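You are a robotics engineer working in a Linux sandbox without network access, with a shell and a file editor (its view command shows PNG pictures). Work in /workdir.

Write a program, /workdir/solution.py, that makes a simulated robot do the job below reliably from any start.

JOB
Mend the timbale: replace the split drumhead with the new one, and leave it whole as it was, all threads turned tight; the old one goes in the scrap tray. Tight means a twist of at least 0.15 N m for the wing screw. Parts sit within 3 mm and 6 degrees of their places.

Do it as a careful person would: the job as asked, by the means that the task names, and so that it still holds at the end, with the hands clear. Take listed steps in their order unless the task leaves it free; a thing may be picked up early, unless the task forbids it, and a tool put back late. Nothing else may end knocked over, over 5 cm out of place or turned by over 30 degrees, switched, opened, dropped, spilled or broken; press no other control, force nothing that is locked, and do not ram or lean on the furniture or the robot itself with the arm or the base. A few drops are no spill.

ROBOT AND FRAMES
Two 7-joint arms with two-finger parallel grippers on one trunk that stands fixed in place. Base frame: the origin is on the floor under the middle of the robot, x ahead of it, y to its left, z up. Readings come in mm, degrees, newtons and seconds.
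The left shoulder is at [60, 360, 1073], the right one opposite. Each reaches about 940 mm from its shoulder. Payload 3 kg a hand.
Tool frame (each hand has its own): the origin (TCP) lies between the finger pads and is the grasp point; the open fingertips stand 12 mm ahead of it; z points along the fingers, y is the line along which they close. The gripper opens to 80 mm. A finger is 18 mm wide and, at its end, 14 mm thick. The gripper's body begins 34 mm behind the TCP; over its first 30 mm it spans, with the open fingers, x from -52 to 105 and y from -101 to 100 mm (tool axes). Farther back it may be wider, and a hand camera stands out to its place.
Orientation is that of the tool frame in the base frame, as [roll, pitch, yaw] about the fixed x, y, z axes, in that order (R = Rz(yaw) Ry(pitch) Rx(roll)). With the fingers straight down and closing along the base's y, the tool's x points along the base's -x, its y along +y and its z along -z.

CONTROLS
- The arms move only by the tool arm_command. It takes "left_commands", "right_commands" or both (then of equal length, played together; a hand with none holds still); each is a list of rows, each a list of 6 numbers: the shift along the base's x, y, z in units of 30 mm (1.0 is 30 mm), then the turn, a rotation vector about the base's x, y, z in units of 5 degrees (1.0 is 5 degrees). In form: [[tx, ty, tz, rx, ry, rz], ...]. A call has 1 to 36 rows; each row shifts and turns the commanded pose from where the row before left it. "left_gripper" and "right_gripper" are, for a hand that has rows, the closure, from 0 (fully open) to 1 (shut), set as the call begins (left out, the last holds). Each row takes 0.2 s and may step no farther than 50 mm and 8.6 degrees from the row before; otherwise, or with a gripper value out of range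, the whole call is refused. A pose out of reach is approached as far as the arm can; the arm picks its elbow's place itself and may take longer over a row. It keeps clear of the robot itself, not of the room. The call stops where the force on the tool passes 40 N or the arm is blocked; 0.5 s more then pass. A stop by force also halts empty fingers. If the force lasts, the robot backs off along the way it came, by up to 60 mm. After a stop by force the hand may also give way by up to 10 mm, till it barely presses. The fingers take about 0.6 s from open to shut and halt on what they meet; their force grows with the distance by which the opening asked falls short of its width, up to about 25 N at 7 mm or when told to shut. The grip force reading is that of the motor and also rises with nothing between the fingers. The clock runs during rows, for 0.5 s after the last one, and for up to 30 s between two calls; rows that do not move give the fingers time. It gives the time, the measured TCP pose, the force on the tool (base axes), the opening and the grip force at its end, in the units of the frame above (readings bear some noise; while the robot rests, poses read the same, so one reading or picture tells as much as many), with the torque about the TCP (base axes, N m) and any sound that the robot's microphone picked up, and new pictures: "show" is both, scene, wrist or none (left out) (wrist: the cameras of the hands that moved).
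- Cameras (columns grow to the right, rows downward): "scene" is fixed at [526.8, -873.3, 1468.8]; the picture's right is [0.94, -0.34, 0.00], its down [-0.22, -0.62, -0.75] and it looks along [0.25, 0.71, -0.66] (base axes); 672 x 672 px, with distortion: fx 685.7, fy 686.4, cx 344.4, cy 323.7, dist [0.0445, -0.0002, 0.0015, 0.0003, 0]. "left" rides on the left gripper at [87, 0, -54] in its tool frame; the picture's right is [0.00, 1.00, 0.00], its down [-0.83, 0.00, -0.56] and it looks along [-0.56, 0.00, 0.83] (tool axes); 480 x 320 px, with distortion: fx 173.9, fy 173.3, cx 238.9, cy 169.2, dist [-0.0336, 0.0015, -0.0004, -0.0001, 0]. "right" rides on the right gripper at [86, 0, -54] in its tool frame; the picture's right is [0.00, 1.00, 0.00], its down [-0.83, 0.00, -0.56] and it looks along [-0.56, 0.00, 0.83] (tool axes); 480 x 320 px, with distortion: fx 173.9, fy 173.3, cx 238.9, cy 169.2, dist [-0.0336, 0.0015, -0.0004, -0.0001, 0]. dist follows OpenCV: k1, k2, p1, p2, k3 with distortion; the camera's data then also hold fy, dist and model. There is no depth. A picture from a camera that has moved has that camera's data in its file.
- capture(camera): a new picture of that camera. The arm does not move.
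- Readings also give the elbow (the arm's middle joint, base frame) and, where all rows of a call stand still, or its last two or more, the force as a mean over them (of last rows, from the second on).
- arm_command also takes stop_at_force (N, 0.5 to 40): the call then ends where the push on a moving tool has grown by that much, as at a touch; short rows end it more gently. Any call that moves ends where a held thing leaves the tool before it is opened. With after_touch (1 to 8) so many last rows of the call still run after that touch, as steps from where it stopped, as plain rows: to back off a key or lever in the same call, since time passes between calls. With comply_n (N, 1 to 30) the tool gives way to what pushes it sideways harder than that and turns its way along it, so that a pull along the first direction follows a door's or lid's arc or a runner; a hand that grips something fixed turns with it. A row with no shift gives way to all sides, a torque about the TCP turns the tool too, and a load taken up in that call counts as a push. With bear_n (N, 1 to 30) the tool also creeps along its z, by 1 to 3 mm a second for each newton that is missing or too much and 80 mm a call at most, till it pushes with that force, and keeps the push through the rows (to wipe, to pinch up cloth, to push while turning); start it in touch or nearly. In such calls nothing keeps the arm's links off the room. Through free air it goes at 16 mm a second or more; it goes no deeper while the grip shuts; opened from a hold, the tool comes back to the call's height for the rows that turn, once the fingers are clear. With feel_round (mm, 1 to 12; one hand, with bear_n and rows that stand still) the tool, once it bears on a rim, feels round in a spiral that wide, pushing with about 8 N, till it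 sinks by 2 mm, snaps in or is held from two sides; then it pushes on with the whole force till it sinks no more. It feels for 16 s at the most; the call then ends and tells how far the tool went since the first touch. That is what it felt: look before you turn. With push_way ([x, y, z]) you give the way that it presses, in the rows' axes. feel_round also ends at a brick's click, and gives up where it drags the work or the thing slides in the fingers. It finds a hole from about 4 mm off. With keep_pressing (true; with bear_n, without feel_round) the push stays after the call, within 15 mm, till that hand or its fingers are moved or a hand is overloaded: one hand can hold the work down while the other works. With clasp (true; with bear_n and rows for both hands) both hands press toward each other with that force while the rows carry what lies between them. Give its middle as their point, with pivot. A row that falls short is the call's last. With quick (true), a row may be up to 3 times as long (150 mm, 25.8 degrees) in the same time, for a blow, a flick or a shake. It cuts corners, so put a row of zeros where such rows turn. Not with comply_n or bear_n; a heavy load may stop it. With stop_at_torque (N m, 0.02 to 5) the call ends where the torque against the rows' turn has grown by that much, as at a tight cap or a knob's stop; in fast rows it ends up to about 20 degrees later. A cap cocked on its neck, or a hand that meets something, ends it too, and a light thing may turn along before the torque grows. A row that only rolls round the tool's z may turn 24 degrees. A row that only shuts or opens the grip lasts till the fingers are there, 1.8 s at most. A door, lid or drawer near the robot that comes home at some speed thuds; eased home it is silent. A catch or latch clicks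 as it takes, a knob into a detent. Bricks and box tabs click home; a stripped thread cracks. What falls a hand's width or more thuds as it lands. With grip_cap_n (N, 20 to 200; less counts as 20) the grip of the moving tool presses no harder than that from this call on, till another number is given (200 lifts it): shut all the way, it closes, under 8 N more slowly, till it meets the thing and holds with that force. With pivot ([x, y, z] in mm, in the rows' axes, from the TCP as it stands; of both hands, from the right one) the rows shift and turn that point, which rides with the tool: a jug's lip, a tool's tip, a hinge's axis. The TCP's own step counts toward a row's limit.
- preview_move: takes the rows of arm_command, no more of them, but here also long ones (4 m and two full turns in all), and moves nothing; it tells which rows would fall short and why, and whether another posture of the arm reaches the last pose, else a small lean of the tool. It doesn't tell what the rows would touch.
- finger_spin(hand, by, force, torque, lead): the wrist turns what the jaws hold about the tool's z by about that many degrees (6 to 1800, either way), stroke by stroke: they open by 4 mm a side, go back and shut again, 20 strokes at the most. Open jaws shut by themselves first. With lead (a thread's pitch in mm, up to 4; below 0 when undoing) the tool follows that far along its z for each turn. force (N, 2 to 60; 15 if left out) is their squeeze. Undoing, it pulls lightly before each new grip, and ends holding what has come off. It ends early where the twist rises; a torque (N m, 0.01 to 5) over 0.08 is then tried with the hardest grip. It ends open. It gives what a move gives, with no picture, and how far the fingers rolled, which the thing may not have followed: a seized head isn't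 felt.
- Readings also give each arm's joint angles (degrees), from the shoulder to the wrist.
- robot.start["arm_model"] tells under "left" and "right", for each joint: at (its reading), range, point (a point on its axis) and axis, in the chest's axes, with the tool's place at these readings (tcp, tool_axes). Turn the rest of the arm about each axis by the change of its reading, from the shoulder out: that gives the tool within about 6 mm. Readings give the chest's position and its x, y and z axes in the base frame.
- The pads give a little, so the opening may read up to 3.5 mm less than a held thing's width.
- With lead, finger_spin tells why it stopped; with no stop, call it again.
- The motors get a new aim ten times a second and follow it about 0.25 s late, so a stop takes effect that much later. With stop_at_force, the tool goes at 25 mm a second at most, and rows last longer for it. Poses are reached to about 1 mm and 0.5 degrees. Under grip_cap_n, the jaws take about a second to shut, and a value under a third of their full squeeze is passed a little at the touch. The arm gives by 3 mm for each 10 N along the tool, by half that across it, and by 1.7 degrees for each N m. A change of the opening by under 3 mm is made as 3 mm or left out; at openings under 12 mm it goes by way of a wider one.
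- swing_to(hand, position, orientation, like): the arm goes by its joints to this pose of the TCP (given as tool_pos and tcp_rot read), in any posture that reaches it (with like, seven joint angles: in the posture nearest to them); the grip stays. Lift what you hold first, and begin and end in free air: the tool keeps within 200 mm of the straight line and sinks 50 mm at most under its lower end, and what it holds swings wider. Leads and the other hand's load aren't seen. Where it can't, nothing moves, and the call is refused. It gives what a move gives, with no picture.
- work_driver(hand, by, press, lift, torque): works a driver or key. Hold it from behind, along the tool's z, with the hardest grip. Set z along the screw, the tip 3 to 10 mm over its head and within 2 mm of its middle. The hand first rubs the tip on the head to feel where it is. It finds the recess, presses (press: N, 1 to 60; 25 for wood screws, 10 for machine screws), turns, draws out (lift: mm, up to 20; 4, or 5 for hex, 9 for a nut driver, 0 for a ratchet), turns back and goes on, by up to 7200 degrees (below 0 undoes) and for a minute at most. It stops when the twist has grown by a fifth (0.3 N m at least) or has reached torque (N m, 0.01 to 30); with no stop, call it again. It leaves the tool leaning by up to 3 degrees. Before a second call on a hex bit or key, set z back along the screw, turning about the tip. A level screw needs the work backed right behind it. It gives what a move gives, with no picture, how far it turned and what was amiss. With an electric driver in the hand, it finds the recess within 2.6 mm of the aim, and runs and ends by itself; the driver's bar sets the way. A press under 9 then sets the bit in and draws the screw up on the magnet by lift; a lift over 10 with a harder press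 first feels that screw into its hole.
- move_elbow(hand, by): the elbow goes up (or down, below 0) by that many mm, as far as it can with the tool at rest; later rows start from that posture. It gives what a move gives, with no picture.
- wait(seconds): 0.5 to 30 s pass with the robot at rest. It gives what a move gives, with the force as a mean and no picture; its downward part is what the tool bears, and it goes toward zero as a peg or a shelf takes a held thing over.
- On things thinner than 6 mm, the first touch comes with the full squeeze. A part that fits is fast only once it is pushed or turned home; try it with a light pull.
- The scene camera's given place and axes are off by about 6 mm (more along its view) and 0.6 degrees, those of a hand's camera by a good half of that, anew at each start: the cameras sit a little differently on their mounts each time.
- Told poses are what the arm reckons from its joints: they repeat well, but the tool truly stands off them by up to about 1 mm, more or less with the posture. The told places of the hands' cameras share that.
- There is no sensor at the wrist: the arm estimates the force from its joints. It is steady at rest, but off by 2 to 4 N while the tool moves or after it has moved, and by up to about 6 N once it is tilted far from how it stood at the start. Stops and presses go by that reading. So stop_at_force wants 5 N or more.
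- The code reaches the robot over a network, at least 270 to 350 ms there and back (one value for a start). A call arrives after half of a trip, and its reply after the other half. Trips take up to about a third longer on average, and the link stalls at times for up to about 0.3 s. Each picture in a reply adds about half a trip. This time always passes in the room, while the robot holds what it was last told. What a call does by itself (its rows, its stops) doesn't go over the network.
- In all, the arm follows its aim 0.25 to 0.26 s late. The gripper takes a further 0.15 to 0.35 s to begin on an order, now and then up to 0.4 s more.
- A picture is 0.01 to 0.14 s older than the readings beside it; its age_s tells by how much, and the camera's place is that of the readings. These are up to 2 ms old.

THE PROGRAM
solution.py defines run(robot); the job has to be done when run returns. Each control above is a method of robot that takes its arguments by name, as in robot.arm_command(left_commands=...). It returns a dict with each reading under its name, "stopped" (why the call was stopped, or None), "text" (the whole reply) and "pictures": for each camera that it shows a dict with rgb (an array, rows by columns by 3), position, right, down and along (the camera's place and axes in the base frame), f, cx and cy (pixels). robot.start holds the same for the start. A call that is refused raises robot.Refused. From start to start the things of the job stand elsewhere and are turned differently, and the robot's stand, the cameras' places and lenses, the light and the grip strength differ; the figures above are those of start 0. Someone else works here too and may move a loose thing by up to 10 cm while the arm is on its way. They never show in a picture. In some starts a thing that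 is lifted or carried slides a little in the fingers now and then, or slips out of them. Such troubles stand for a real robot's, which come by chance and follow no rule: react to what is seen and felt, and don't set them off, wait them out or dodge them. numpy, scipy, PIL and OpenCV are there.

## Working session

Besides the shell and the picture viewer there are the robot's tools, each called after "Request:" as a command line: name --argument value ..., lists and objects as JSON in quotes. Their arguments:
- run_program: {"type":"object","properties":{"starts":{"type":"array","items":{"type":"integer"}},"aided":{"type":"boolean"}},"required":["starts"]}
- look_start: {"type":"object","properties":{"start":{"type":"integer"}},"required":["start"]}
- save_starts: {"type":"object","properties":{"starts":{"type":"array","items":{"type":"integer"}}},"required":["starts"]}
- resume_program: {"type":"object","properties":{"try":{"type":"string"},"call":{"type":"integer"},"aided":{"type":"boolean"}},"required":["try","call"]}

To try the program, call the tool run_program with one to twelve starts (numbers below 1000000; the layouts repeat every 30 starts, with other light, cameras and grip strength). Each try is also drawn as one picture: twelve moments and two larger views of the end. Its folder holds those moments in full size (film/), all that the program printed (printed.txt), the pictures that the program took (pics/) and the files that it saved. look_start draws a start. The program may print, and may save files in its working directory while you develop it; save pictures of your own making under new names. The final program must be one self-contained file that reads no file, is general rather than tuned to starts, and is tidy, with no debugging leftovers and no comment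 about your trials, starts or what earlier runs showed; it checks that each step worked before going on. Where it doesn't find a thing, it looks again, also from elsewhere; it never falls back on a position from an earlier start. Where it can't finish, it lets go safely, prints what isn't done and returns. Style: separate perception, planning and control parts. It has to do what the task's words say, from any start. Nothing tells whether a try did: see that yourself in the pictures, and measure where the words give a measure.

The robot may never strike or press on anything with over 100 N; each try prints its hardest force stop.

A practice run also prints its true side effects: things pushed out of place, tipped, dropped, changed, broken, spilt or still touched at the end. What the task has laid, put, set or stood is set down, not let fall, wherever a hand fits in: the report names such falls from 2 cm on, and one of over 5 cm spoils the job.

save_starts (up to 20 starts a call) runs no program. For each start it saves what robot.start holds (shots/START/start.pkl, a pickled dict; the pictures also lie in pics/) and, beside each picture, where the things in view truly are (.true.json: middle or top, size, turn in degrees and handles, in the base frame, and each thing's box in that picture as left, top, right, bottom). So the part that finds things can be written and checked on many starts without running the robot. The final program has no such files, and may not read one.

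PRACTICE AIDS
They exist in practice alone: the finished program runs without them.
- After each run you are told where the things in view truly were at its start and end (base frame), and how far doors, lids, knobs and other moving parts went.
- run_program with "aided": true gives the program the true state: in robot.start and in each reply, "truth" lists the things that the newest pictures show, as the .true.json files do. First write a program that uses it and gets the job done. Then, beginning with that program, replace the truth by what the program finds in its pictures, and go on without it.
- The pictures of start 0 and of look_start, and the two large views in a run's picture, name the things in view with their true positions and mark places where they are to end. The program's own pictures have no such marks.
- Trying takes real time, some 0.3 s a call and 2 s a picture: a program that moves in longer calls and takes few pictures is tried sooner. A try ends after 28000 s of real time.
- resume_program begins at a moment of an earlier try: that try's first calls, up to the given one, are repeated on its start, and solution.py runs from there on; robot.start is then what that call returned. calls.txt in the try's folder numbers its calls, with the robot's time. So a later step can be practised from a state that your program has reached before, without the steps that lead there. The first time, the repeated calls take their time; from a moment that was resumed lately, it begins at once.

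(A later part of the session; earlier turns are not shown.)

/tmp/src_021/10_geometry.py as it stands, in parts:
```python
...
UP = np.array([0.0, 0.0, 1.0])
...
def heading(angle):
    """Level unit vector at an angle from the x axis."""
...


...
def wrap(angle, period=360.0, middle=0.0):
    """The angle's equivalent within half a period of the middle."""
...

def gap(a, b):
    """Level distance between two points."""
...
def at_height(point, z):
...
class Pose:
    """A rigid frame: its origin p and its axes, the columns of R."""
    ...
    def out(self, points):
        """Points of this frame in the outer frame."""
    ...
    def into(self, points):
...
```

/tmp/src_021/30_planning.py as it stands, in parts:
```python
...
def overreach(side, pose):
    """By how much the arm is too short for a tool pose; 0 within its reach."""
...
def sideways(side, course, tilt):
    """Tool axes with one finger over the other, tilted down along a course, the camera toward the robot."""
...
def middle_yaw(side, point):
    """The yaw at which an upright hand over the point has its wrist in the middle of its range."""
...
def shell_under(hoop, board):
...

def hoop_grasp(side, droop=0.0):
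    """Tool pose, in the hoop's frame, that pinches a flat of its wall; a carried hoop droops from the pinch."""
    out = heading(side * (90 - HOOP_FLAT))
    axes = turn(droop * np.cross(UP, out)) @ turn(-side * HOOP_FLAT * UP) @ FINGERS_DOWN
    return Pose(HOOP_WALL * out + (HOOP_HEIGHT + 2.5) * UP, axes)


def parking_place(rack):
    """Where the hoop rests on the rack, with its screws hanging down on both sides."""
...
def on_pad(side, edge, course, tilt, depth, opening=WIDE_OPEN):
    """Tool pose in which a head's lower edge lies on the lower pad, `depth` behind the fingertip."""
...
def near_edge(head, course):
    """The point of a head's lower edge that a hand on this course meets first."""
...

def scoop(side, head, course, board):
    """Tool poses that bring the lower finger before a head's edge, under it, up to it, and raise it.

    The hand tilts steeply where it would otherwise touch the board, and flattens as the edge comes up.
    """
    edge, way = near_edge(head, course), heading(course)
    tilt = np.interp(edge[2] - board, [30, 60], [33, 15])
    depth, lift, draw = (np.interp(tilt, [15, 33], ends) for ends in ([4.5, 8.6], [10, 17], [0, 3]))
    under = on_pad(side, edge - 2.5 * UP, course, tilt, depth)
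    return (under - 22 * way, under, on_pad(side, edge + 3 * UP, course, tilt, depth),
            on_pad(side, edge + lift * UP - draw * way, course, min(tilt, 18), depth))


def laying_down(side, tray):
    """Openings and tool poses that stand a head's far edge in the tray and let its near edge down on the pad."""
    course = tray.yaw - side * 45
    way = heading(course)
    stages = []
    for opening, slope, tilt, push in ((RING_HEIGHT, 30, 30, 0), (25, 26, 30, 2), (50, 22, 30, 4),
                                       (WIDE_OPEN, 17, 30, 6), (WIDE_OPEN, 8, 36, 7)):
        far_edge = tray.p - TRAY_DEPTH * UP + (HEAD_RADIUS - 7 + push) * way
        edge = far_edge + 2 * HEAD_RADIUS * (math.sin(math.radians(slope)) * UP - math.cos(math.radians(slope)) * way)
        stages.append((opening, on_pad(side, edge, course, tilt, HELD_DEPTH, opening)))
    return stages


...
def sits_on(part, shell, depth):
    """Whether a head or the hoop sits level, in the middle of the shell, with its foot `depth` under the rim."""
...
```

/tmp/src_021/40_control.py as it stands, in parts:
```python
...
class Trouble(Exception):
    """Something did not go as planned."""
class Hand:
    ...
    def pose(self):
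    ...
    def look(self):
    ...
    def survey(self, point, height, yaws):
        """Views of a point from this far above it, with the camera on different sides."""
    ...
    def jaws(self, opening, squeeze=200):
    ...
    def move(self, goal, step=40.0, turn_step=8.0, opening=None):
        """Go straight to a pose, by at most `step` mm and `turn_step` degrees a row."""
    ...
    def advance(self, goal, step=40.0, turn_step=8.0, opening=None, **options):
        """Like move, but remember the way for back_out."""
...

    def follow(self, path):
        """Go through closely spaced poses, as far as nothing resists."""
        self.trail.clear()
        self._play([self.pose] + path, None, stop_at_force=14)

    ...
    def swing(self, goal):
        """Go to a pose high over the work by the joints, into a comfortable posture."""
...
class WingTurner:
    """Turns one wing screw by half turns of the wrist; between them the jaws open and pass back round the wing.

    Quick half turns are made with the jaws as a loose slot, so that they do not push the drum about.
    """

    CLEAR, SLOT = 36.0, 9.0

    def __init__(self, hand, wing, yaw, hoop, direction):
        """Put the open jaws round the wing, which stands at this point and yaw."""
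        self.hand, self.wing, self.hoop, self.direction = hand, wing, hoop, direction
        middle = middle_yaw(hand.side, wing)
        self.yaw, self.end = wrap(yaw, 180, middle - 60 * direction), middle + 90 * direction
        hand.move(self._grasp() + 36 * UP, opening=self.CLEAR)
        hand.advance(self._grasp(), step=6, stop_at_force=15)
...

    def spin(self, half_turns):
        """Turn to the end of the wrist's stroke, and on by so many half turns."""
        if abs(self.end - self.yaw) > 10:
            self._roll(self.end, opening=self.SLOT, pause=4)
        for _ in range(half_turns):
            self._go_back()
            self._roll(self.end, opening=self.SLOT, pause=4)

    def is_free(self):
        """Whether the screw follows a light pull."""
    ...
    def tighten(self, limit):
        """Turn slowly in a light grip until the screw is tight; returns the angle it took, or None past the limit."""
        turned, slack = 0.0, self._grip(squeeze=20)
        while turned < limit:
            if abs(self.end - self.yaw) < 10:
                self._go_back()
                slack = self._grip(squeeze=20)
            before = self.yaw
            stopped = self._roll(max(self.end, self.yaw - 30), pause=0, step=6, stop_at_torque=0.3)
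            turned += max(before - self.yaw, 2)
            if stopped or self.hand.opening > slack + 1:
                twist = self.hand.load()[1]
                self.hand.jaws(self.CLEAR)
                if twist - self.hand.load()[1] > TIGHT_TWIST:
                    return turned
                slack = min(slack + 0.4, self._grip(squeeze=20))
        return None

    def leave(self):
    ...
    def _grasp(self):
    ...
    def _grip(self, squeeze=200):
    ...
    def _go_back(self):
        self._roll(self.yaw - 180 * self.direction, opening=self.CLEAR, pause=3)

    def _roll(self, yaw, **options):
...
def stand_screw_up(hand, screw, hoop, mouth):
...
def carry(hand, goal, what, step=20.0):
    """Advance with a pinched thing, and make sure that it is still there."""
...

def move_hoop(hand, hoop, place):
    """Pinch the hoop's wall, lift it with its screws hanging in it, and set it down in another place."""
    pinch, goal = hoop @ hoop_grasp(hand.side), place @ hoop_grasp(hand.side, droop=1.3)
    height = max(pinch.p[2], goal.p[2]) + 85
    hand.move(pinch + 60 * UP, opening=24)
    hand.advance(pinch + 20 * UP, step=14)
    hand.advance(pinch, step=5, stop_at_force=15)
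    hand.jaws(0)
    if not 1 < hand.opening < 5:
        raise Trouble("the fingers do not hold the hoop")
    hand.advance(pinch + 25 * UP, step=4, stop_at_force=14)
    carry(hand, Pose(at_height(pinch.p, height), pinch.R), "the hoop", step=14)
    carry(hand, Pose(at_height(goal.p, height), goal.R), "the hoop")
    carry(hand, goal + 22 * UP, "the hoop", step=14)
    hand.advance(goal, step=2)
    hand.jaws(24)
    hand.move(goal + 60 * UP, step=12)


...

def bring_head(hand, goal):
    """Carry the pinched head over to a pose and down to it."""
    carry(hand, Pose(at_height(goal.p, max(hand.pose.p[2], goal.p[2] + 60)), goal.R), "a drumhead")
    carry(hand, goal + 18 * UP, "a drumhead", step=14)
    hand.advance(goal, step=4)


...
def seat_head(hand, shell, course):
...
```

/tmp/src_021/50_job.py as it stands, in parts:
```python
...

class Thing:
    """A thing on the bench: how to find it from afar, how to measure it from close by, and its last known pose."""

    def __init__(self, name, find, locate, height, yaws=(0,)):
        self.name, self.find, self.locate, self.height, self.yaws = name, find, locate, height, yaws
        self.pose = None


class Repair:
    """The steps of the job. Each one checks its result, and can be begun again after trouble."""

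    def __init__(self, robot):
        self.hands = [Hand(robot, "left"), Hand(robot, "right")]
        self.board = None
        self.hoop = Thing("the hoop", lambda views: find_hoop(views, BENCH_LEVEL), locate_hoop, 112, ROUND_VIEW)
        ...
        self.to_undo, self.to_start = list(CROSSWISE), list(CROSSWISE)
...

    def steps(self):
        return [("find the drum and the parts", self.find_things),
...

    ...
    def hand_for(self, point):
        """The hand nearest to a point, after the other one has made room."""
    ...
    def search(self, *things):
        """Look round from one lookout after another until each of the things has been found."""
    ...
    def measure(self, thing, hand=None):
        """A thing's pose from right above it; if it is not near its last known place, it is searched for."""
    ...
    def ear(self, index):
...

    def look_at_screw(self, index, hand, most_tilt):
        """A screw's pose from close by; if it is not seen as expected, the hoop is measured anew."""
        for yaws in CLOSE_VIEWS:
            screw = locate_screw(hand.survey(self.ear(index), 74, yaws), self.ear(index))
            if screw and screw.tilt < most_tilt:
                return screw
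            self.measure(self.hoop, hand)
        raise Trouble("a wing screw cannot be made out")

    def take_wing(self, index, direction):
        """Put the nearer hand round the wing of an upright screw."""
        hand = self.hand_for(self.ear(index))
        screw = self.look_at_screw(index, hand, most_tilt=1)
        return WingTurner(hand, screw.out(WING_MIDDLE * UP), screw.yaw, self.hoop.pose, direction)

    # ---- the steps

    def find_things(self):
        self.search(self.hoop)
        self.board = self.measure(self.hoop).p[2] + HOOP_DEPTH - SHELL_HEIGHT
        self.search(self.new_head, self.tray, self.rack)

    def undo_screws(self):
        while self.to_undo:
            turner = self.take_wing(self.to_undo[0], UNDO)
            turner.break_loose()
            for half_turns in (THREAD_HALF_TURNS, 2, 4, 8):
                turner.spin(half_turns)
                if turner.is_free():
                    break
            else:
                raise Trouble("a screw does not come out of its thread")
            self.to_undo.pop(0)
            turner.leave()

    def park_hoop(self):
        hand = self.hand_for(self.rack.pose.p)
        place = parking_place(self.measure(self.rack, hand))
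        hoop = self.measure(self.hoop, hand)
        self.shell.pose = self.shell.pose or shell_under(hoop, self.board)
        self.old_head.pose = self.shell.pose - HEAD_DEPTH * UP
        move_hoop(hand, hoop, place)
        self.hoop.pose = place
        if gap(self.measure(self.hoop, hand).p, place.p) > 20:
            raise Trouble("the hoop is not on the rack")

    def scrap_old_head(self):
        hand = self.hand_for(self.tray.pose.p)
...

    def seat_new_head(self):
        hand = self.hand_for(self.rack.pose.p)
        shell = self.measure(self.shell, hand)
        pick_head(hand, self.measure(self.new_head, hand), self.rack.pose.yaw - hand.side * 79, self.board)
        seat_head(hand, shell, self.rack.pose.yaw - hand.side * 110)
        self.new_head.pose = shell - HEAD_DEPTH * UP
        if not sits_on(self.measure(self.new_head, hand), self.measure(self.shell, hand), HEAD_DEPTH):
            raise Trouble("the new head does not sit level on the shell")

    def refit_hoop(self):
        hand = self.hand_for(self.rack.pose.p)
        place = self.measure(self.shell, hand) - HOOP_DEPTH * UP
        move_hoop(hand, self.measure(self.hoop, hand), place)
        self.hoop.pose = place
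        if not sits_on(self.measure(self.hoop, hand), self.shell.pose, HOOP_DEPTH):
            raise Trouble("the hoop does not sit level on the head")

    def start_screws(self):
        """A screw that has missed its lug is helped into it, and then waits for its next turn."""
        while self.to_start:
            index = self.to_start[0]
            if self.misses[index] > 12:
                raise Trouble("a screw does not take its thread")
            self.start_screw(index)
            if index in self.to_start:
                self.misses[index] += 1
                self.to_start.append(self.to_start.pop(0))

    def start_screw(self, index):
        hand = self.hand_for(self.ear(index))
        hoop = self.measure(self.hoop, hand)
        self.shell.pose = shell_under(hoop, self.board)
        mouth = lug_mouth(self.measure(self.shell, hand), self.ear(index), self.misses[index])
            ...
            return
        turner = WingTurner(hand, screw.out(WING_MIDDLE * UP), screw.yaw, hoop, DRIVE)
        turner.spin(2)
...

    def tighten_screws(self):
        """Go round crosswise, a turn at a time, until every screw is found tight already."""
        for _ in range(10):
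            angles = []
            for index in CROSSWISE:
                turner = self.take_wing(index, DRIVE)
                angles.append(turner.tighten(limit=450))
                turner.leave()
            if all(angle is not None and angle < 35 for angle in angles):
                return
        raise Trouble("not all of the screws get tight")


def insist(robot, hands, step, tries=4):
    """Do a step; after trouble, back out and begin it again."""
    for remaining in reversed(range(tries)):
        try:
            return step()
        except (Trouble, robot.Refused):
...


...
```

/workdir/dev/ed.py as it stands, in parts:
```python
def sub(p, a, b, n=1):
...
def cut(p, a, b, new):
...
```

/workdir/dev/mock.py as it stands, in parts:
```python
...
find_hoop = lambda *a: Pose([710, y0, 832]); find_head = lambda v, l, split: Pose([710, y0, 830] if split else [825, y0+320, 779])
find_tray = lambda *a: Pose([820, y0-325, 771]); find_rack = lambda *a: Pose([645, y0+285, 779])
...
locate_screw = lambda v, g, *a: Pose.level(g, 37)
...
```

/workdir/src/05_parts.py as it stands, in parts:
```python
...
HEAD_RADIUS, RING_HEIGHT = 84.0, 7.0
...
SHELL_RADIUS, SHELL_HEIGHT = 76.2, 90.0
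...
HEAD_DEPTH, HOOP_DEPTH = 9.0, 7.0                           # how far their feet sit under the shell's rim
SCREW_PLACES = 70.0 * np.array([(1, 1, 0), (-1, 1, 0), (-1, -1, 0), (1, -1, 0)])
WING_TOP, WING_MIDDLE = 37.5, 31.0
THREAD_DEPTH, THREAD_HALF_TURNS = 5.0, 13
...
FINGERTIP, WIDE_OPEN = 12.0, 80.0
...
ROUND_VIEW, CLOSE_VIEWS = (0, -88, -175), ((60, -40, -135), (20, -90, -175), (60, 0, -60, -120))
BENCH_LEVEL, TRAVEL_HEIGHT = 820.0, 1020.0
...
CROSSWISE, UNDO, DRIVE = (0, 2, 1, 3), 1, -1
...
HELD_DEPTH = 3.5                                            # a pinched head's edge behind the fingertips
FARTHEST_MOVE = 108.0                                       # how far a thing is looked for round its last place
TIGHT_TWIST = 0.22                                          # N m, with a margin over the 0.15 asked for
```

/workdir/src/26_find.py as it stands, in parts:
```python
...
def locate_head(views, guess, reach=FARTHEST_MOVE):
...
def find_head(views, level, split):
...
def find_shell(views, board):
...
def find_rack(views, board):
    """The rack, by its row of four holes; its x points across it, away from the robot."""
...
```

```bash
cd /workdir && cat src/26_find*; cat dev/build.sh dev/wrap.py dev/ed.py dev/lg.sh; cat dev/x2.py; ls runs | tail -30
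```

```text
def head_outline(eye):
    corners = np.vstack([circle(HEAD_RADIUS, 0), circle(HEAD_RADIUS, RING_HEIGHT), circle(FILM_RADIUS, FILM_HEIGHT)])
    return Edges.silhouette(corners, eye, 4.0) + Edges.loop(circle(FILM_RADIUS, FILM_HEIGHT), 6.0)


def hoop_outline(eye):
    corners = np.vstack([circle(radius, z) for radius, z in HOOP_PROFILE])
    return Edges.silhouette(corners, eye, 4.0) + Edges.loop(circle(HOOP_BORE, HOOP_HEIGHT), 6.0)


def outer_arcs(radius, z, share):
    """The outward parts of four small circles round the screws' places."""
    arcs = []
    for place in SCREW_PLACES:
        edges = Edges.loop(circle(radius, z, 24) + place, 1.5)
        arcs.append(edges.where((edges.points - place) @ unit(place) > radius * math.cos(math.pi * share)))
    return sum(arcs[1:], arcs[0])


def ear_outline(_):
    edges = outer_arcs(EAR_RADIUS, EAR_HEIGHT, 0.6)
    for place, side in itertools.product(SCREW_PLACES, (-1, 1)):
        flank = place + side * EAR_WIDTH / 2 * np.cross(UP, unit(place)) + EAR_HEIGHT * UP
        edges += Edges.line(flank - 11 * unit(place), flank - 4 * unit(place), 1.5)
    return edges


def lug_outline(eye):
    """The lugs' tops, as far as a head on the shell would not hide them."""
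    edges = outer_arcs(LUG_RADIUS, -LUG_DEPTH, 0.75) + outer_arcs(LUG_MOUTH, -LUG_DEPTH, 1.0)
    passing = edges.points + (eye - edges.points) * (LUG_DEPTH - 2) / (eye[2] + LUG_DEPTH)
    return edges.where(np.hypot(passing[:, 0], passing[:, 1]) > HEAD_RADIUS + 1)


def rim_outline(_):
    return Edges.loop(circle(SHELL_RADIUS, -0.5), 4.0)


def wing_outline(eye):
    return Edges.silhouette(WING_CORNERS, eye, 1.2, dark=True)


def find_discs(view, level):
    """Rough poses of level round things of a head's size, best first; `level` is any height near theirs."""
    step = 2.5
    points, lab, shown = view.top_view(level, view.tool.p + 80 * view.tool.R[:, 0], (480, 480), step)
    lab = cv2.GaussianBlur(lab * np.float32([1.0, 1.5, 1.5]), (0, 0), 0.8)
    slope = np.gradient(lab, axis=0) + 1j * np.gradient(lab, axis=1)
    doubled = np.sum(slope ** 2, axis=-1) * ndimage.binary_erosion(shown)
    doubled = doubled / (np.abs(doubled) + 9.0)
    offsets = span(130, step)[:, None] + 1j * span(130, step)
    radii = np.arange(60.0, 125.0, step)
    votes = []
    for radius in radii:
        ring = np.exp(-0.5 * ((np.abs(offsets) - radius) / step) ** 2)
        votes.append(signal.fftconvolve(doubled, ring * np.exp(-2j * np.angle(offsets)) / ring.sum(), "same").real)
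    best, size = np.max(votes, 0), radii[np.argmax(votes, 0)]
    peaks = np.argwhere((best == ndimage.maximum_filter(best, 21)) & (best > 0.15))
    peaks = sorted(map(tuple, peaks), key=lambda peak: -best[peak])[:5]
    return [Pose(view.camera.p + (points[peak] - view.camera.p) * 81.0 / size[peak]) for peak in peaks]


def fit_round(views, outline, guess, reach):
    """Fit a round part that lies near a guess or has been slid from there by up to `reach`.

    Returns its pose and the share of its outline that was found.
    """
    starts = [search_outline(views, outline, guess, span(10, 2), span(10, 2), span(12, 3)),
              search_outline(views, outline, guess, span(reach, 3), span(reach, 3))]
    starts = [search_outline(views, outline, start, span(3, 1), span(3, 1), span(3, 1.5)) for start in starts]
    return max((fit_outline(views, outline, start, [4, 4, 4, 4, 4, 0]) for start in starts), key=support_of)


def is_split(views, head):
    """Whether a head's film shows a black tear."""
    film = head.out(np.vstack([circle(radius, FILM_HEIGHT, 4 * radius) for radius in range(4, 50, 3)]))
    return np.median([np.mean(view.darkness(film) > 0.75) for view in views]) > 0.01


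def locate_head(views, guess, reach=FARTHEST_MOVE):
    pose, support = fit_round(views, head_outline, guess, reach)
    return pose if support > 0.42 else None


def fit_ears(views, hoop):
    """The hoop turned by the least that brings its ears onto those in the pictures, and how well they show."""
    start = search_outline(views, ear_outline, hoop, [0], [0], [0], span(45, 0.5))
    return fit_outline(views, ear_outline, start, [1, 1, 1, 0, 0, 1], reach=1.5)


def locate_hoop(views, guess, reach=FARTHEST_MOVE):
    pose, support = fit_round(views, hoop_outline, guess, reach)
    pose, ears = fit_ears(views, pose)
    if support < 0.4 or ears < 0.35:
        return None
    return fit_outline(views, lambda eye: hoop_outline(eye) + ear_outline(eye), pose, [2, 2, 2, 2, 2, 2], 1.5)[0]


def guess_screw(views, ear):
    """Likely poses of a screw that stands in its ear or leans there, with how black their wings show."""
    inside = np.array([(x, y, z) for x in (-12.5, -6, 0, 6, 12.5) for y in (-1.5, 1.5) for z in (-1.5, -9)])
    outside = np.array([(x, 0, z) for x in (-18, 18) for z in (-2, -9)] + [(x, 0, 4) for x in (-9, 0, 9)])
    leans = np.array([(x, y, 0) for x in span(50, 3) for y in span(50, 3)])
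    tilts = np.linalg.norm(leans, axis=1)
    guesses = []
    for lowest, highest, sunk in ((0, 9, 0), (0, 9, THREAD_DEPTH), (9, 50, 0)):
        for spin in range(0, 180, 15):
            axes = turn(leans[(lowest <= tilts) & (tilts < highest)]) @ turn(spin * UP)
            points = ear + np.einsum("kij,nj->kni", axes, np.vstack([inside, outside]) + (WING_TOP - sunk) * UP)
            dark = np.mean([view.darkness(points) for view in views], 0)
            score = dark[:, :len(inside)].mean(1) - 0.3 * dark[:, len(inside):].mean(1)
            guesses.append((score.max(), Pose(ear, axes[np.argmax(score)]) @ Pose(-sunk * UP)))
    return sorted(guesses, key=lambda guess: -guess[0])[:12]


def locate_screw(views, ear):
    """A screw's pose from its black wing; one that leans only a little is given as upright under its wing."""
    fits = []
    for black, guess in guess_screw(views, ear):
        spread = [1.5, 1.5, 3, 4, 4, 10]
        if guess.tilt < 8.9:
            guess, spread = Pose.level(guess.out(WING_MIDDLE * UP) - WING_MIDDLE * UP, guess.yaw), [3, 3, 3, 0, 0, 10]
        pose, support = fit_outline(views, wing_outline, guess, spread)
        if support > 0.22:
            fits.append((support + 0.3 * black - 0.04 * (pose.tilt > 1), pose))
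    return max(fits, key=lambda fit: fit[0])[1] if fits else None


def fit_rim(views, guess, reach):
    start = search_outline(views, rim_outline, guess, span(reach, 3), span(reach, 3))
    start = search_outline(views, rim_outline, start, span(3, 1), span(3, 1))
    return fit_outline(views, rim_outline, start, [3, 3, 0, 0, 0, 0], reach=2)


def fit_lugs(views, guess):
    start = search_outline(views, lug_outline, guess, span(2, 2), span(2, 2), [0], span(45, 1))
    start = search_outline(views, lug_outline, start, span(4, 1), span(4, 1), [0], span(3, 0.5))
    return fit_outline(views, lug_outline, start, [2, 2, 0, 0, 0, 2], reach=1.5)


def locate_shell(views, guess):
    """The standing shell's pose from its rim and its lugs, with or without a head on it."""
    starts = [guess] + [fit_rim(views, guess, reach)[0] for reach in (12, FARTHEST_MOVE)]
    pose, support = max((fit_lugs(views, start) for start in starts), key=support_of)
    return Pose.level(pose.p, wrap(pose.yaw, 90)) if support > 0.35 else None


def locate_tray(views, guess):
    return find_tray(views, guess.p[2] - TRAY_HEIGHT)


def locate_rack(views, guess):
    return find_rack(views, guess.p[2] - RACK_HEIGHT)


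def find_hoop(views, level):
    """The hoop, anywhere in the views: a disc of its size with four ears round it."""
    rated = []
    for view in views:
        for disc, scale in itertools.product(find_discs(view, level), np.arange(0.84, 1.1, 0.04)):
            guess = Pose(view.camera.p + (disc.p - view.camera.p) * scale - 12 * UP)
            guess = search_outline([view], hoop_outline, guess, span(12, 3), span(12, 3))
            pose, support = fit_outline(views, hoop_outline, guess, [4, 4, 4, 0, 0, 0], reach=1.5)
            rated.append((support + fit_ears(views, pose)[1], pose))
    return locate_hoop(views, max(rated, key=lambda entry: entry[0])[1], 3.0) if rated else None


def find_head(views, level, split):
    for view in views:
        for disc in find_discs(view, level):
            head = locate_head([view], disc - 8 * UP, 15)
            if head is not None and is_split([view], head) == split:
                return head
    return None


def find_shell(views, board):
    level = board + SHELL_HEIGHT
    fits = [fit_rim(views, Pose(at_height(disc.p, level)), 24) for view in views for disc in find_discs(view, level)]
    pose, support = max(fits, key=support_of, default=(None, 0))
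    return pose if support > 0.4 else None


def find_tray(views, board):
    """The red square tray that stands on the board."""
    for view in views:
        points, lab, shown = view.top_view(board + TRAY_HEIGHT, view.tool.p, (480, 480), 2.0)
        red = ndimage.binary_opening(shown & (lab[..., 1] > 22) & (lab[..., 1] > 0.95 * lab[..., 2]), iterations=2)
        labels, count = ndimage.label(red)
        for label in range(1, count + 1):
            middle, sides, yaw = cv2.minAreaRect(points[labels == label][:, :2].astype(np.float32))
            if np.all(np.abs(np.array(sides) - TRAY_WIDTH - 5) < 22):
                guess = Pose.level(at_height(middle, board + TRAY_HEIGHT), wrap(yaw, 90))
                return fit_outline([view], tray_outline, guess, [6, 6, 0, 0, 0, 3], reach=5)[0]
    return None


def tray_outline(eye):
    corners = [(x * half, y * half, z) for x in (-1, 1) for y in (-1, 1)
               for half, z in ((TRAY_WIDTH / 2, 0), (TRAY_WIDTH / 2 - 2, -TRAY_HEIGHT))]
    return Edges.silhouette(np.array(corners), eye, 6.0)


def find_rack(views, board):
    """The rack, by its row of four holes; its x points across it, away from the robot."""
    for view in views:
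        points, lab, shown = view.top_view(board + RACK_HEIGHT, view.tool.p, (300, 300), 1.0)
        light = lab[..., 0]
        surround = ndimage.grey_closing(light, size=(1, 11))
        surround = np.minimum(surround, ndimage.grey_closing(light, size=(11, 1)))
        hole = cv2.GaussianBlur((surround - light) / (surround + 20) * shown, (0, 0), 1.5)
        peaks = np.argwhere((hole == ndimage.maximum_filter(hole, 9)) & (hole > 0.08))
        spots = np.array([points[tuple(peak)] for peak in sorted(peaks, key=lambda peak: -hole[tuple(peak)])[:150]])
        rows = []
        for first, last in itertools.combinations(spots, 2):
            if abs(gap(first, last) - np.ptp(RACK_HOLES)) < 5:
                middle, along = (first + last) / 2, unit(last - first)
                inner = middle + np.outer(RACK_HOLES[1:3], along)
                miss = np.linalg.norm(spots[:, None] - inner, axis=-1).min(0).max()
                between = view.sample(view.project(middle + np.outer([-60, -50, -40, -10, 0, 10, 40, 50, 60], along)))
                if miss < 2.5 and between[:, 1:].std(0).max() < 5 and between[:, 2].mean() > 8:
                    rows.append((miss, Pose.level(middle, wrap(bearing(along) + 90, 180))))
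        if rows:
            return min(rows, key=lambda row: row[0])[1]
    return None

#!/bin/bash
cd /workdir; cat src/*.py "$@" > solution.py; python3 -m pyflakes solution.py 2>/dev/null; python3 -c "import ast;ast.parse(open('solution.py').read())"; awk 'length>120{print FILENAME": "FNR" too long"}' src/*.py; wc -l solution.py


# ---------------- dev wrapper
import pickle as _pk, builtins as _b, time as _t, traceback as _tb, inspect as _ins, zlib as _z
_LOG = open('log.txt', 'w'); _S = dict(truth=[], t=0, n=0, calls=0, last=None)
np.set_printoptions(precision=1, suppress=True, linewidth=250)
def _log(*a): _b.print(f"{_S['calls']:4d} {_S['t']:7.1f}", *a, file=_LOG, flush=True)
def print(*a): _log('PRINT', *a); _b.print(*a)
def _where(): return '>'.join(f.function for f in _ins.stack(0)[::-1] if f.function not in ('insist', '<listcomp>', '<module>', 'run', '_run', '_where', 'call', '_play', '_go', 'wrapped', '<lambda>') and f.filename == _ins.stack(0)[0].filename)
class _Robot:
    def __init__(s, r): s._r = r; s.start = r.start; s.Refused = r.Refused
    def __getattr__(s, k):
        def call(**a):
            try: rep = getattr(s._r, k)(**a)
            except s._r.Refused as e: _log('REFUSED', k, e); raise
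            _S['calls'] += 1; _S['t'] = rep.get('time', _S['t'])
            if rep.get('pictures') and 'truth' in rep: _S['truth'] = [t for t in rep['truth'] if 'centre' in t and 'foot_top_z' in t]
            h = a.get('hand') or a.get('camera') or ('left' if 'left_commands' in a else 'right' if 'right_commands' in a else _S['last']); _S['last'] = h
            if k == 'swing_to': _S[h] = np.array(a['position'])
            if k == 'arm_command' and h in _S: _S[h] = _S[h] + 30 * np.sum(a[h + '_commands'], 0)[:3]
            if k == 'capture':
                _S['n'] += 1; d = {x: v for x, v in rep.items() if x not in ('text',)}; d['where'] = _where()
                d['pictures'] = {c: dict(p, rgb=cv2.imencode('.png', np.asarray(p['rgb']))[1]) for c, p in rep['pictures'].items()}
                _pk.dump(d, open(f"v{_S['n']:03d}.pkl", 'wb')); _log('.', 'pic', _S['n'], h, d['where'])
            elif h in ('left', 'right'):
                snd = [l for l in rep.get('text', '').split('\n') if 'sound' in l.lower() or 'heard' in l.lower() or 'microphone' in l.lower()]
                _log('!' if rep.get('stopped') or snd else '.', _where(), h[0], rep[h + '_tool_pos'], rep[h + '_tcp_rot'], 'o', rep[h + '_opening'], 'F', rep[h + '_wrist_force'], 'Tz', rep[h + '_torque'][2], 'q', np.round(rep[h + '_joint angles']).astype(int), (rep.get('stopped') or '')[:90], *snd, 'DR', _S.get(h, 0) - np.array(rep[h + '_tool_pos']))
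            return rep
        return call
_NAMES = dict(hoop=['drum hoop'], head=['split drumhead', 'new drumhead'], screw=['wing screw'], shell=['timbale shell'], tray=['scrap tray'], rack=[])
def _truth(kind, pose):
    T = [t for t in _S['truth'] if t['name'] in _NAMES[kind]]
    if not T or pose is None: return ''
    t = min(T, key=lambda t: gap(t['centre'], pose.p)); c = np.array(t['centre'], float)
    c[2] = dict(hoop=c[2] - 10.7, head=c[2] - 5.35, screw=c[2], shell=t['foot_top_z'][1], tray=t['foot_top_z'][1])[kind]
    per = 180 if kind == 'screw' else 90
    return f"err {pose.p - c} dyaw {0 if kind == 'head' else wrap(pose.yaw - t['yaw'], per):.1f} | true {c} tilt {t['tilt']} top {t['foot_top_z'][1]}"
def _patch(name):
    f = globals()[name]
    def wrapped(*a, **k):
        _S['depth'] = _S.get('depth', 0) + 1; t0 = _t.process_time()
        try: r = f(*a, **k)
        finally: _S['depth'] -= 1
        if not _S['depth']: _log('SEE', name, None if r is None else f'{r.p} yaw {r.yaw:.1f} tilt {r.tilt:.1f}', _truth(name.split('_')[1], r), f'cpu {_t.process_time() - t0:.1f}')
        return r
    globals()[name] = wrapped
for _n in [n for n in list(globals()) if n.split('_')[0] in ('locate', 'find') and n.split('_')[-1] in _NAMES]: _patch(_n)
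def _method(cls, name):
    f = getattr(cls, name)
    def wrapped(self, *a, **k):
        r = f(self, *a, **k); _log('RES', name, r); return r
    setattr(cls, name, wrapped)
_method(Hand, 'load'); _method(WingTurner, 'tighten'); _method(WingTurner, 'is_free')
def _trouble(self, *a): Exception.__init__(self, *a); _log('TROUBLE', *a, _where())
Trouble.__init__ = _trouble
_run = run
def run(robot):
    r = _Robot(robot)
    _pk.dump({k: v for k, v in robot.start.items() if k != 'pictures'} | {'pictures': {c: dict(p, rgb=cv2.imencode('.png', np.asarray(p['rgb']))[1]) for c, p in robot.start['pictures'].items()}}, open('v000.pkl', 'wb'))
    try: _run(r)
    except Exception: _log(_tb.format_exc()); _b.print('CRASH', _tb.format_exc()[-400:])
    if 'truth' in robot.start:
        for h in ('left', 'right'):
            r.capture(camera=h)
            for t in _S['truth']: _log('END', h, t['name'], t['centre'], t['foot_top_z'], 'yaw', t['yaw'], 'tilt', t['tilt'])
def sub(p, a, b, n=1):
    s=open(p).read(); assert s.count(a)>=1, (p,a); open(p,'w').write(s.replace(a,b) if n==0 else s.replace(a,b,n))
def cut(p, a, b, new):
    s=open(p).read(); i=s.index(a); j=s.index(b,i) if b else len(s); open(p,'w').write(s[:i]+new+s[j:])
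#!/bin/bash
# usage: lg.sh run from to [pattern]
awk -v a=$2 -v b=$3 '$1>=a && $1<=b' /workdir/runs/$1/log.txt | grep -E "${4:-SEE|RES|TROUBLE|REFUSED| ! |PRINT}" | grep -v ' pic ' | sed -E 's/ cpu [0-9.]+//; s/ +/ /g; s/\[ /[/g; s/\. /.0 /g; s/([0-9]\.[0-9]{2})[0-9]+/\1/g; s/[a-z_]+>([a-z_]+>[a-z_]+>[a-z_]+ )/\1/; s/[a-z_]+>([a-z_]+>[a-z_]+>[a-z_]+ )/\1/; s/[a-z_]+>([a-z_]+>[a-z_]+>[a-z_]+ )/\1/; s/, /,/g' | cut -c1-${W:-170}

def run(robot):
    Hand._view = lambda s, r: None
    hand = Hand(robot, 'left'); course = -79; way = heading(course); home = np.array([825., 190, 779])
    def head():
        t = [t for t in robot.capture(camera='scene')['truth'] if t['name'] == 'new drumhead'][0]
        return np.array(t['centre'], float), t['tilt']
    for depth, draw, step in [(8.6, 0, 4), (8.6, 0, 8), (8.6, 1.5, 4), (10, 0, 4), (8.6, 1.5, 8), (8.6, 3, 4), (7, 0, 4), (8.6, 0, 4), (8.6, -1.5, 4), (8.6, 0, 2)]:
        H, t = head(); edge = at_height(H, 779) - 84 * way
        if t > 1 or gap(H, home) > 12: print('lost', H, t); return
        under = on_pad(1, edge - 2.5 * UP, course, 33, depth); up = on_pad(1, edge + 16 * UP - draw * way, course, 18, depth)
        hand.move(under - 22 * way, step=8, opening=80); hand.move(under, step=4)
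        hand.move(up, step=1.3 * step, turn_step=step); hand.jaws(0)
        G, t = head(); loc = hand.pose.into(G)
        print((depth, draw, step), 'from', H[:2] - home[:2], 'o', hand.opening, 'in grip depth %.1f x %.1f tilt %d' % (96 - loc[2], loc[0], t))
        back = at_height(home - H, 0) - 4 * way if hand.opening > 3 else 0 * UP
        hand.move(up + back, step=4); hand.jaws(80); hand.move(under + back, step=5, turn_step=4); hand.move(under + back - 22 * way, step=6)
018_start0
018_start3
018_start9
019_start0
019_start1
019_start21
019_start3
019_start5
019_start9
020_start0
020_start1
020_start21
020_start3
020_start5
020_start9
021_start19
021_start20
021_start22
021_start23
021_start24
021_start25
021_start26
021_start27
021_start28
021_start29
022_start26
023_start26
024_start26
025_start20
026_start20
```

```bash
cd /workdir && cp -r src /tmp/src_026 && python3 - <<'EOF'
exec(open('dev/ed.py').read())
P='src/30_planning.py'; C='src/40_control.py'; J='src/50_job.py'
cut(P,'def scoop(','def laying_down','''def scoop(side, head, course, board):
    """Tool poses that bring the lower finger before a head's edge, under it, and raise it.

    The hand tilts steeply where it would otherwise touch the board, and flattens as the edge comes up.
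    """
    edge = near_edge(head, course)
    tilt = np.interp(edge[2] - board, [30, 60], [33, 15])
    depth, lift = (np.interp(tilt, [15, 33], ends) for ends in ([4.5, 9], [10, 16]))
    under = on_pad(side, edge - 2.5 * UP, course, tilt, depth)
    return under - 22 * heading(course), under, on_pad(side, edge + lift * UP, course, min(tilt, 18), depth)


def course_between_rails(side, head, rails, board):
    """The course to a head on which the hand keeps nearest to the middle of the two rails that it lies on."""
    offset = rails.into(head.p)[0] / (HEAD_RADIUS + 30)
    best = np.clip(math.degrees(math.acos(np.clip(offset, -1, 1))), 75, 105)
    courses = rails.yaw - side * np.arange(best, 60, -1)
    return min(courses, key=lambda course: max(overreach(side, pose + 4 * heading(0)) for pose in scoop(side, head, course, board)))


''')
sub(P,'''def hoop_grasp(''','''def overhangs_head(screw, hoop):
    """Whether a screw leans so far that its foot would come down on the head."""
    return gap(screw.out(-WING_TOP * UP), hoop.p) < HEAD_RADIUS + 6


def hoop_grasp(''')

sub(C,'''    def follow(self, path):''','''    def feel(self, goal, step, force):
        """Advance until something resists; returns how far short of the goal the tool is."""
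        with contextlib.suppress(Trouble):
            self.advance(goal, step, stop_at_force=force)
        return np.linalg.norm(goal.p - self.pose.p)

    def follow(self, path):''')
cut(C,'    CLEAR, SLOT','    def spin(','''    CLEAR, SLOT = 42.0, 9.0

    def __init__(self, hand, screw, hoop, direction):
        """Put the open jaws round the wing of an upright screw."""
        self.hand, self.wing, self.hoop, self.direction = hand, screw.out(WING_MIDDLE * UP), hoop, direction
        middle = middle_yaw(hand.side, self.wing)
        self.yaw, self.end = wrap(screw.yaw, 180, middle - 60 * direction), middle + 90 * direction
        hand.move(self._grasp() + 36 * UP, opening=self.CLEAR)
        hand.advance(self._grasp(), step=6, stop_at_force=15)

    def undo(self, half_turns):
        """Break the screw loose in a firm grip and spin it free; a last bit of turn keeps it off its thread."""
        self._grip()
        self._roll(self.yaw + 60, step=6)
        for more in (half_turns, 2, 4, 8):
            self.spin(more)
            if self.is_free():
                self._roll(self.yaw + 45, opening=self.SLOT, pause=3, step=12)
                return
        raise Trouble("a screw does not come out of its thread")

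''')
sub(C,'opening=self.CLEAR, pause=3)','opening=self.CLEAR, pause=4)')
cut(C,'def move_hoop(','def bring_head','''def lift_hoop(hand, hoop):
    """Pinch the hoop's wall and lift it a little; returns whether it came up level, held by no screw."""
    pinch = hoop @ hoop_grasp(hand.side)
    hand.move(pinch + 60 * UP, opening=24)
    hand.advance(pinch + 20 * UP, step=14)
    hand.advance(pinch, step=5, stop_at_force=15)
    hand.jaws(0)
    held = hand.opening
    if not 1 < held < 5:
        raise Trouble("the fingers do not hold the hoop")
    return hand.feel(pinch + 25 * UP, step=4, force=14) < 4 and hand.opening < held + PRISED_OPEN


def set_hoop_down(hand, place, leeway):
    """Carry the pinched hoop, with its screws hanging in it, to a place; let go only if it gets down there."""
    goal, held = place @ hoop_grasp(hand.side, droop=1.3), hand.opening
    height = max(hand.pose.p[2] + 60, goal.p[2] + 85)
    carry(hand, Pose(at_height(hand.pose.p, height), hand.pose.R), "the hoop", step=14)
    carry(hand, Pose(at_height(goal.p, height), goal.R), "the hoop")
    carry(hand, goal + 22 * UP, "the hoop", step=14)
    if hand.feel(goal, step=2, force=20) > leeway or hand.opening > held + PRISED_OPEN:
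        raise Trouble("the hoop does not go down level")
    hand.jaws(24)
    hand.move(hand.pose + 60 * UP, step=12)


def pick_head(hand, head, course, board):
    """Raise a head's edge on the lower finger and pinch it by its ring alone, then lift it."""
    ready = scoop(hand.side, head, course, board)[0]
    hand.swing(Pose(at_height(ready.p - 20 * heading(course), TRAVEL_HEIGHT), ready.R))
    hand.advance(ready + 40 * UP - 20 * heading(course), step=25, opening=WIDE_OPEN)
    hand.advance(ready, step=12)
    seen = locate_head([hand.look()], head, reach=15)
    if seen is None or gap(seen.p, head.p) > 8:
        raise Trouble("a drumhead is no longer where it was")
    _, under, raised = scoop(hand.side, seen, course, board)
    hand.advance(under, step=4)
    hand.advance(raised, step=5.2, turn_step=4)
    hand.jaws(0)
    if not 4.5 < hand.opening < 7.4:
        raise Trouble("the fingers do not hold a drumhead by its ring")
    carry(hand, hand.pose + 4 * heading(course) + 30 * UP, "a drumhead", step=6)
    carry(hand, Pose(at_height(hand.pose.p, board + 205), sideways(hand.side, course, 15)), "a drumhead", step=15)


''')
sub('src/05_parts.py','FARTHEST_MOVE =','PRISED_OPEN = 0.55                                          # a hoop that tips in the pinch opens it by more\nFARTHEST_MOVE =')

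cut(J,'class Thing','class Repair','''class Thing:
    """A thing on the bench: how to find it from afar, how to measure it from close by, and its last known pose."""

    def __init__(self, name, find, locate, height, yaws=ROUND_VIEW):
        self.name, self.find, self.locate, self.height, self.yaws = name, find, locate, height, yaws
        self.pose = None


''')
cut(J,'        self.board = None','    def steps','''        self.board, self.rails = None, None
        self.hoop = Thing("the hoop", lambda views: find_hoop(views, BENCH_LEVEL), locate_hoop, 112)
        self.shell = Thing("the shell", lambda views: find_shell(views, self.board), locate_shell, 105)
        self.old_head = Thing("the split head", lambda views: find_head(views, BENCH_LEVEL, True), locate_head, 125)
        self.new_head = Thing("the new head", lambda views: find_head(views, BENCH_LEVEL, False), locate_head, 125)
        self.tray = Thing("the scrap tray", lambda views: find_tray(views, self.board), locate_tray, 190, [0])
        self.rack = Thing("the rack", lambda views: find_rack(views, self.board), locate_rack, 130, [0])
        self.to_undo = dict.fromkeys(CROSSWISE, THREAD_HALF_TURNS)
        self.to_start, self.misses = list(CROSSWISE), [0] * len(SCREW_PLACES)

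''')
cut(J,'    def look_at_screw','    # ---- the steps','''    def look_at_screw(self, index, hand, most_tilt):
        """A screw's pose from close by; if it is not seen as expected, it is looked at again from other sides."""
        screw = None
        for yaws in CLOSE_VIEWS:
            screw = locate_screw(hand.survey(self.ear(index), 74, yaws), self.ear(index))
            if screw and screw.tilt < most_tilt:
                break
            self.measure(self.hoop, hand)
        if screw is None:
            raise Trouble("a wing screw cannot be made out")
        return screw

    @contextlib.contextmanager
    def wing(self, index, direction):
        """The nearer hand round the wing of a screw that should stand in its lug; None if it leans, and so is out."""
        hand = self.hand_for(self.ear(index))
        screw = self.look_at_screw(index, hand, most_tilt=1)
        turner = WingTurner(hand, screw, self.hoop.pose, direction) if screw.tilt < 1 else None
        yield turner
        if turner:
            turner.leave()

''')
cut(J,'    def find_things','    def scrap_old_head','''    def find_things(self):
        self.search(self.hoop)
        self.board = self.measure(self.hoop).p[2] + HOOP_DEPTH - SHELL_HEIGHT
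        self.search(self.new_head, self.tray, self.rack)
        self.rails = Pose(self.new_head.pose.p, self.rack.pose.R)

    def undo_screws(self):
        for index, half_turns in list(self.to_undo.items()):
            with self.wing(index, UNDO) as turner:
                if turner:
                    turner.undo(half_turns)
            del self.to_undo[index]

    def park_hoop(self):
        """If a screw still holds the hoop, it is put back and all of the screws are tried again."""
        self.undo_screws()
        hand = self.hand_for(self.rack.pose.p)
        place = parking_place(self.measure(self.rack, hand))
        hoop = self.measure(self.hoop, hand)
        self.shell.pose = self.shell.pose or shell_under(hoop, self.board)
        self.old_head.pose = self.shell.pose - HEAD_DEPTH * UP
        if not lift_hoop(hand, hoop):
            self.to_undo = dict.fromkeys(CROSSWISE, 1)
            raise Trouble("a screw still holds the hoop")
        set_hoop_down(hand, place, leeway=6)
        self.hoop.pose = place
        if gap(self.measure(self.hoop, hand).p, place.p) > 20:
            raise Trouble("the hoop is not on the rack")

''')
cut(J,'    def seat_new_head','    def start_screws','''    def seat_new_head(self):
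        hand = self.hand_for(self.rack.pose.p)
        shell = self.measure(self.shell, hand)
        head = self.measure(self.new_head, hand)
        pick_head(hand, head, course_between_rails(hand.side, head, self.rails, self.board), self.board)
        seat_head(hand, shell, self.rack.pose.yaw - hand.side * 110)
        self.new_head.pose = shell - HEAD_DEPTH * UP
        if not sits_on(self.measure(self.new_head, hand), self.measure(self.shell, hand), HEAD_DEPTH):
            raise Trouble("the new head does not sit level on the shell")

    def refit_hoop(self):
        hand = self.hand_for(self.rack.pose.p)
        for index in range(len(SCREW_PLACES)):
            self.clear_foot(index, hand)
        place = self.measure(self.shell, hand) - HOOP_DEPTH * UP
        if not lift_hoop(hand, self.measure(self.hoop, hand)):
            raise Trouble("the hoop does not come up level")
        set_hoop_down(hand, place, leeway=4)
        self.hoop.pose = place
        if not sits_on(self.measure(self.hoop, hand), self.shell.pose, HOOP_DEPTH):
            raise Trouble("the hoop does not sit level on the head")

    def clear_foot(self, index, hand):
        """Stand up a screw of the parked hoop that has fallen over with its foot under the hoop."""
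        for _ in range(3):
            screw = locate_screw(hand.survey(self.ear(index), 74, CLOSE_VIEWS[0]), self.ear(index))
            if screw is None or not overhangs_head(screw, self.hoop.pose):
                return
            stand_screw_up(hand, screw, self.hoop.pose, self.ear(index) - WING_TOP * UP)
            self.measure(self.hoop, hand)

''')
sub(J,'WingTurner(hand, screw.out(WING_MIDDLE * UP), screw.yaw, hoop, DRIVE)','WingTurner(hand, screw, hoop, DRIVE)')
cut(J,'    def tighten_screws','def insist','''    def tighten_screws(self):
        """Go round crosswise, a turn at a time, until every screw is found tight already."""
        for _ in range(10):
            self.start_screws()
            if all([self.tighten_screw(index) < 35 for index in CROSSWISE]):
                return
        raise Trouble("not all of the screws get tight")

    def tighten_screw(self, index):
        """The angle that a screw took to get tight; one that is found out of its thread is noted to be started."""
        with self.wing(index, DRIVE) as turner:
            angle = turner.tighten(limit=450) if turner else math.inf
            if not turner or angle == math.inf and turner.is_free():
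                self.to_start.append(index)
        return angle


''')
sub(C,'returns the angle it took, or None past the limit.','returns the angle, infinite past the limit.')
sub(C,'''                slack = min(slack + 0.4, self._grip(squeeze=20))
        return None''','''                slack = min(slack + 0.4, self._grip(squeeze=20))
        return math.inf''')
sub(J,'tries=4','tries=6')
EOF
cat dev/mock.py; dev/build.sh dev/wrap.py
```

```text
exec(open('/workdir/dev/off.py').read())
import sys, inspect
class Ref(Exception): pass
class Mock:
    Refused = Ref
    def __init__(s):
        s.st = rd('/workdir/shots/3/start.pkl'); s.start = s.st; s.P = {h: tool_of(s.st, h) for h in ('left', 'right')}; s.o = dict(left=80., right=80.); s.n = 0; s.t = 0; s.tz = 0; s.fz = 0
    def rep(s, stopped=None):
        d = dict(s.st); d['stopped'] = stopped; s.n += 1
        for h, P in s.P.items():
            d[h+'_tool_pos'] = list(P.p); d[h+'_tcp_rot'] = list(Rotation.from_matrix(P.R).as_euler('xyz', degrees=True)); d[h+'_opening'] = s.o[h]
            sd = 1 if h == 'left' else -1
            d[h+'_joint angles'] = [0]*6 + [wrap(sd*(P.yaw + 180 - azimuth(sd, P.p)), 360, -45) if P.tilt < 45 else -40]
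            d[h+'_torque'] = [0, 0, s.tz]; d[h+'_wrist_force'] = [0, 0, s.fz]
        return d
    def arm_command(s, **k):
        W = [f.function for f in inspect.stack(0)]
        for h in s.P:
            if h+'_commands' not in k: continue
            rows = np.array(k[h+'_commands']); assert 1 <= len(rows) <= 36
            if h+'_gripper' in k:
                g = k[h+'_gripper']; assert 0 <= g <= 1
                s.o[h] = 80*(1-g) if g < 1 else 2.0 if 'move_hoop' in W else 6.2
                s.tz = 0; s.fz = 0
            for r in rows:
                P = s.P[h]; v = r[3:]*5; pure = np.linalg.norm(np.cross(v, P.R[:, 2])) < 0.3
                assert np.linalg.norm(r[:3]*30) <= 50 and np.linalg.norm(v) <= (24 if pure else 8.6), (r, W)
                s.P[h] = Pose(P.p + r[:3]*30, turn(v) @ P.R); s.t += 0.2
            s.t += 0.85
            if 'start_screw' in W and 'is_free' in W and 'advance' in W: s.fz = -8
            if 'stop_at_torque' in k: s.tz = 0.3; return s.rep('torque')
        return s.rep()
    def swing_to(s, hand, position, orientation, like): s.P[hand] = Pose(position, Rotation.from_euler('xyz', orientation, degrees=True).as_matrix()); s.t += 3; return s.rep()
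    def capture(s, camera): return s.rep()
    def wait(s, seconds): return s.rep()
y0 = -30
Hand._view = lambda self, reply: None
find_hoop = lambda *a: Pose([710, y0, 832]); find_head = lambda v, l, split: Pose([710, y0, 830] if split else [825, y0+320, 779])
find_tray = lambda *a: Pose([820, y0-325, 771]); find_rack = lambda *a: Pose([645, y0+285, 779])
for n in ('hoop', 'head', 'shell', 'tray', 'rack'): globals()['locate_'+n] = lambda v, g, *a, **k: g
locate_screw = lambda v, g, *a: Pose.level(g, 37)
exec(open(sys.argv[1]).read()) if len(sys.argv) > 1 else None
m = Mock(); run(m); print(m.n, m.t)
src/30_planning.py: 181 too long
1474 solution.py
```

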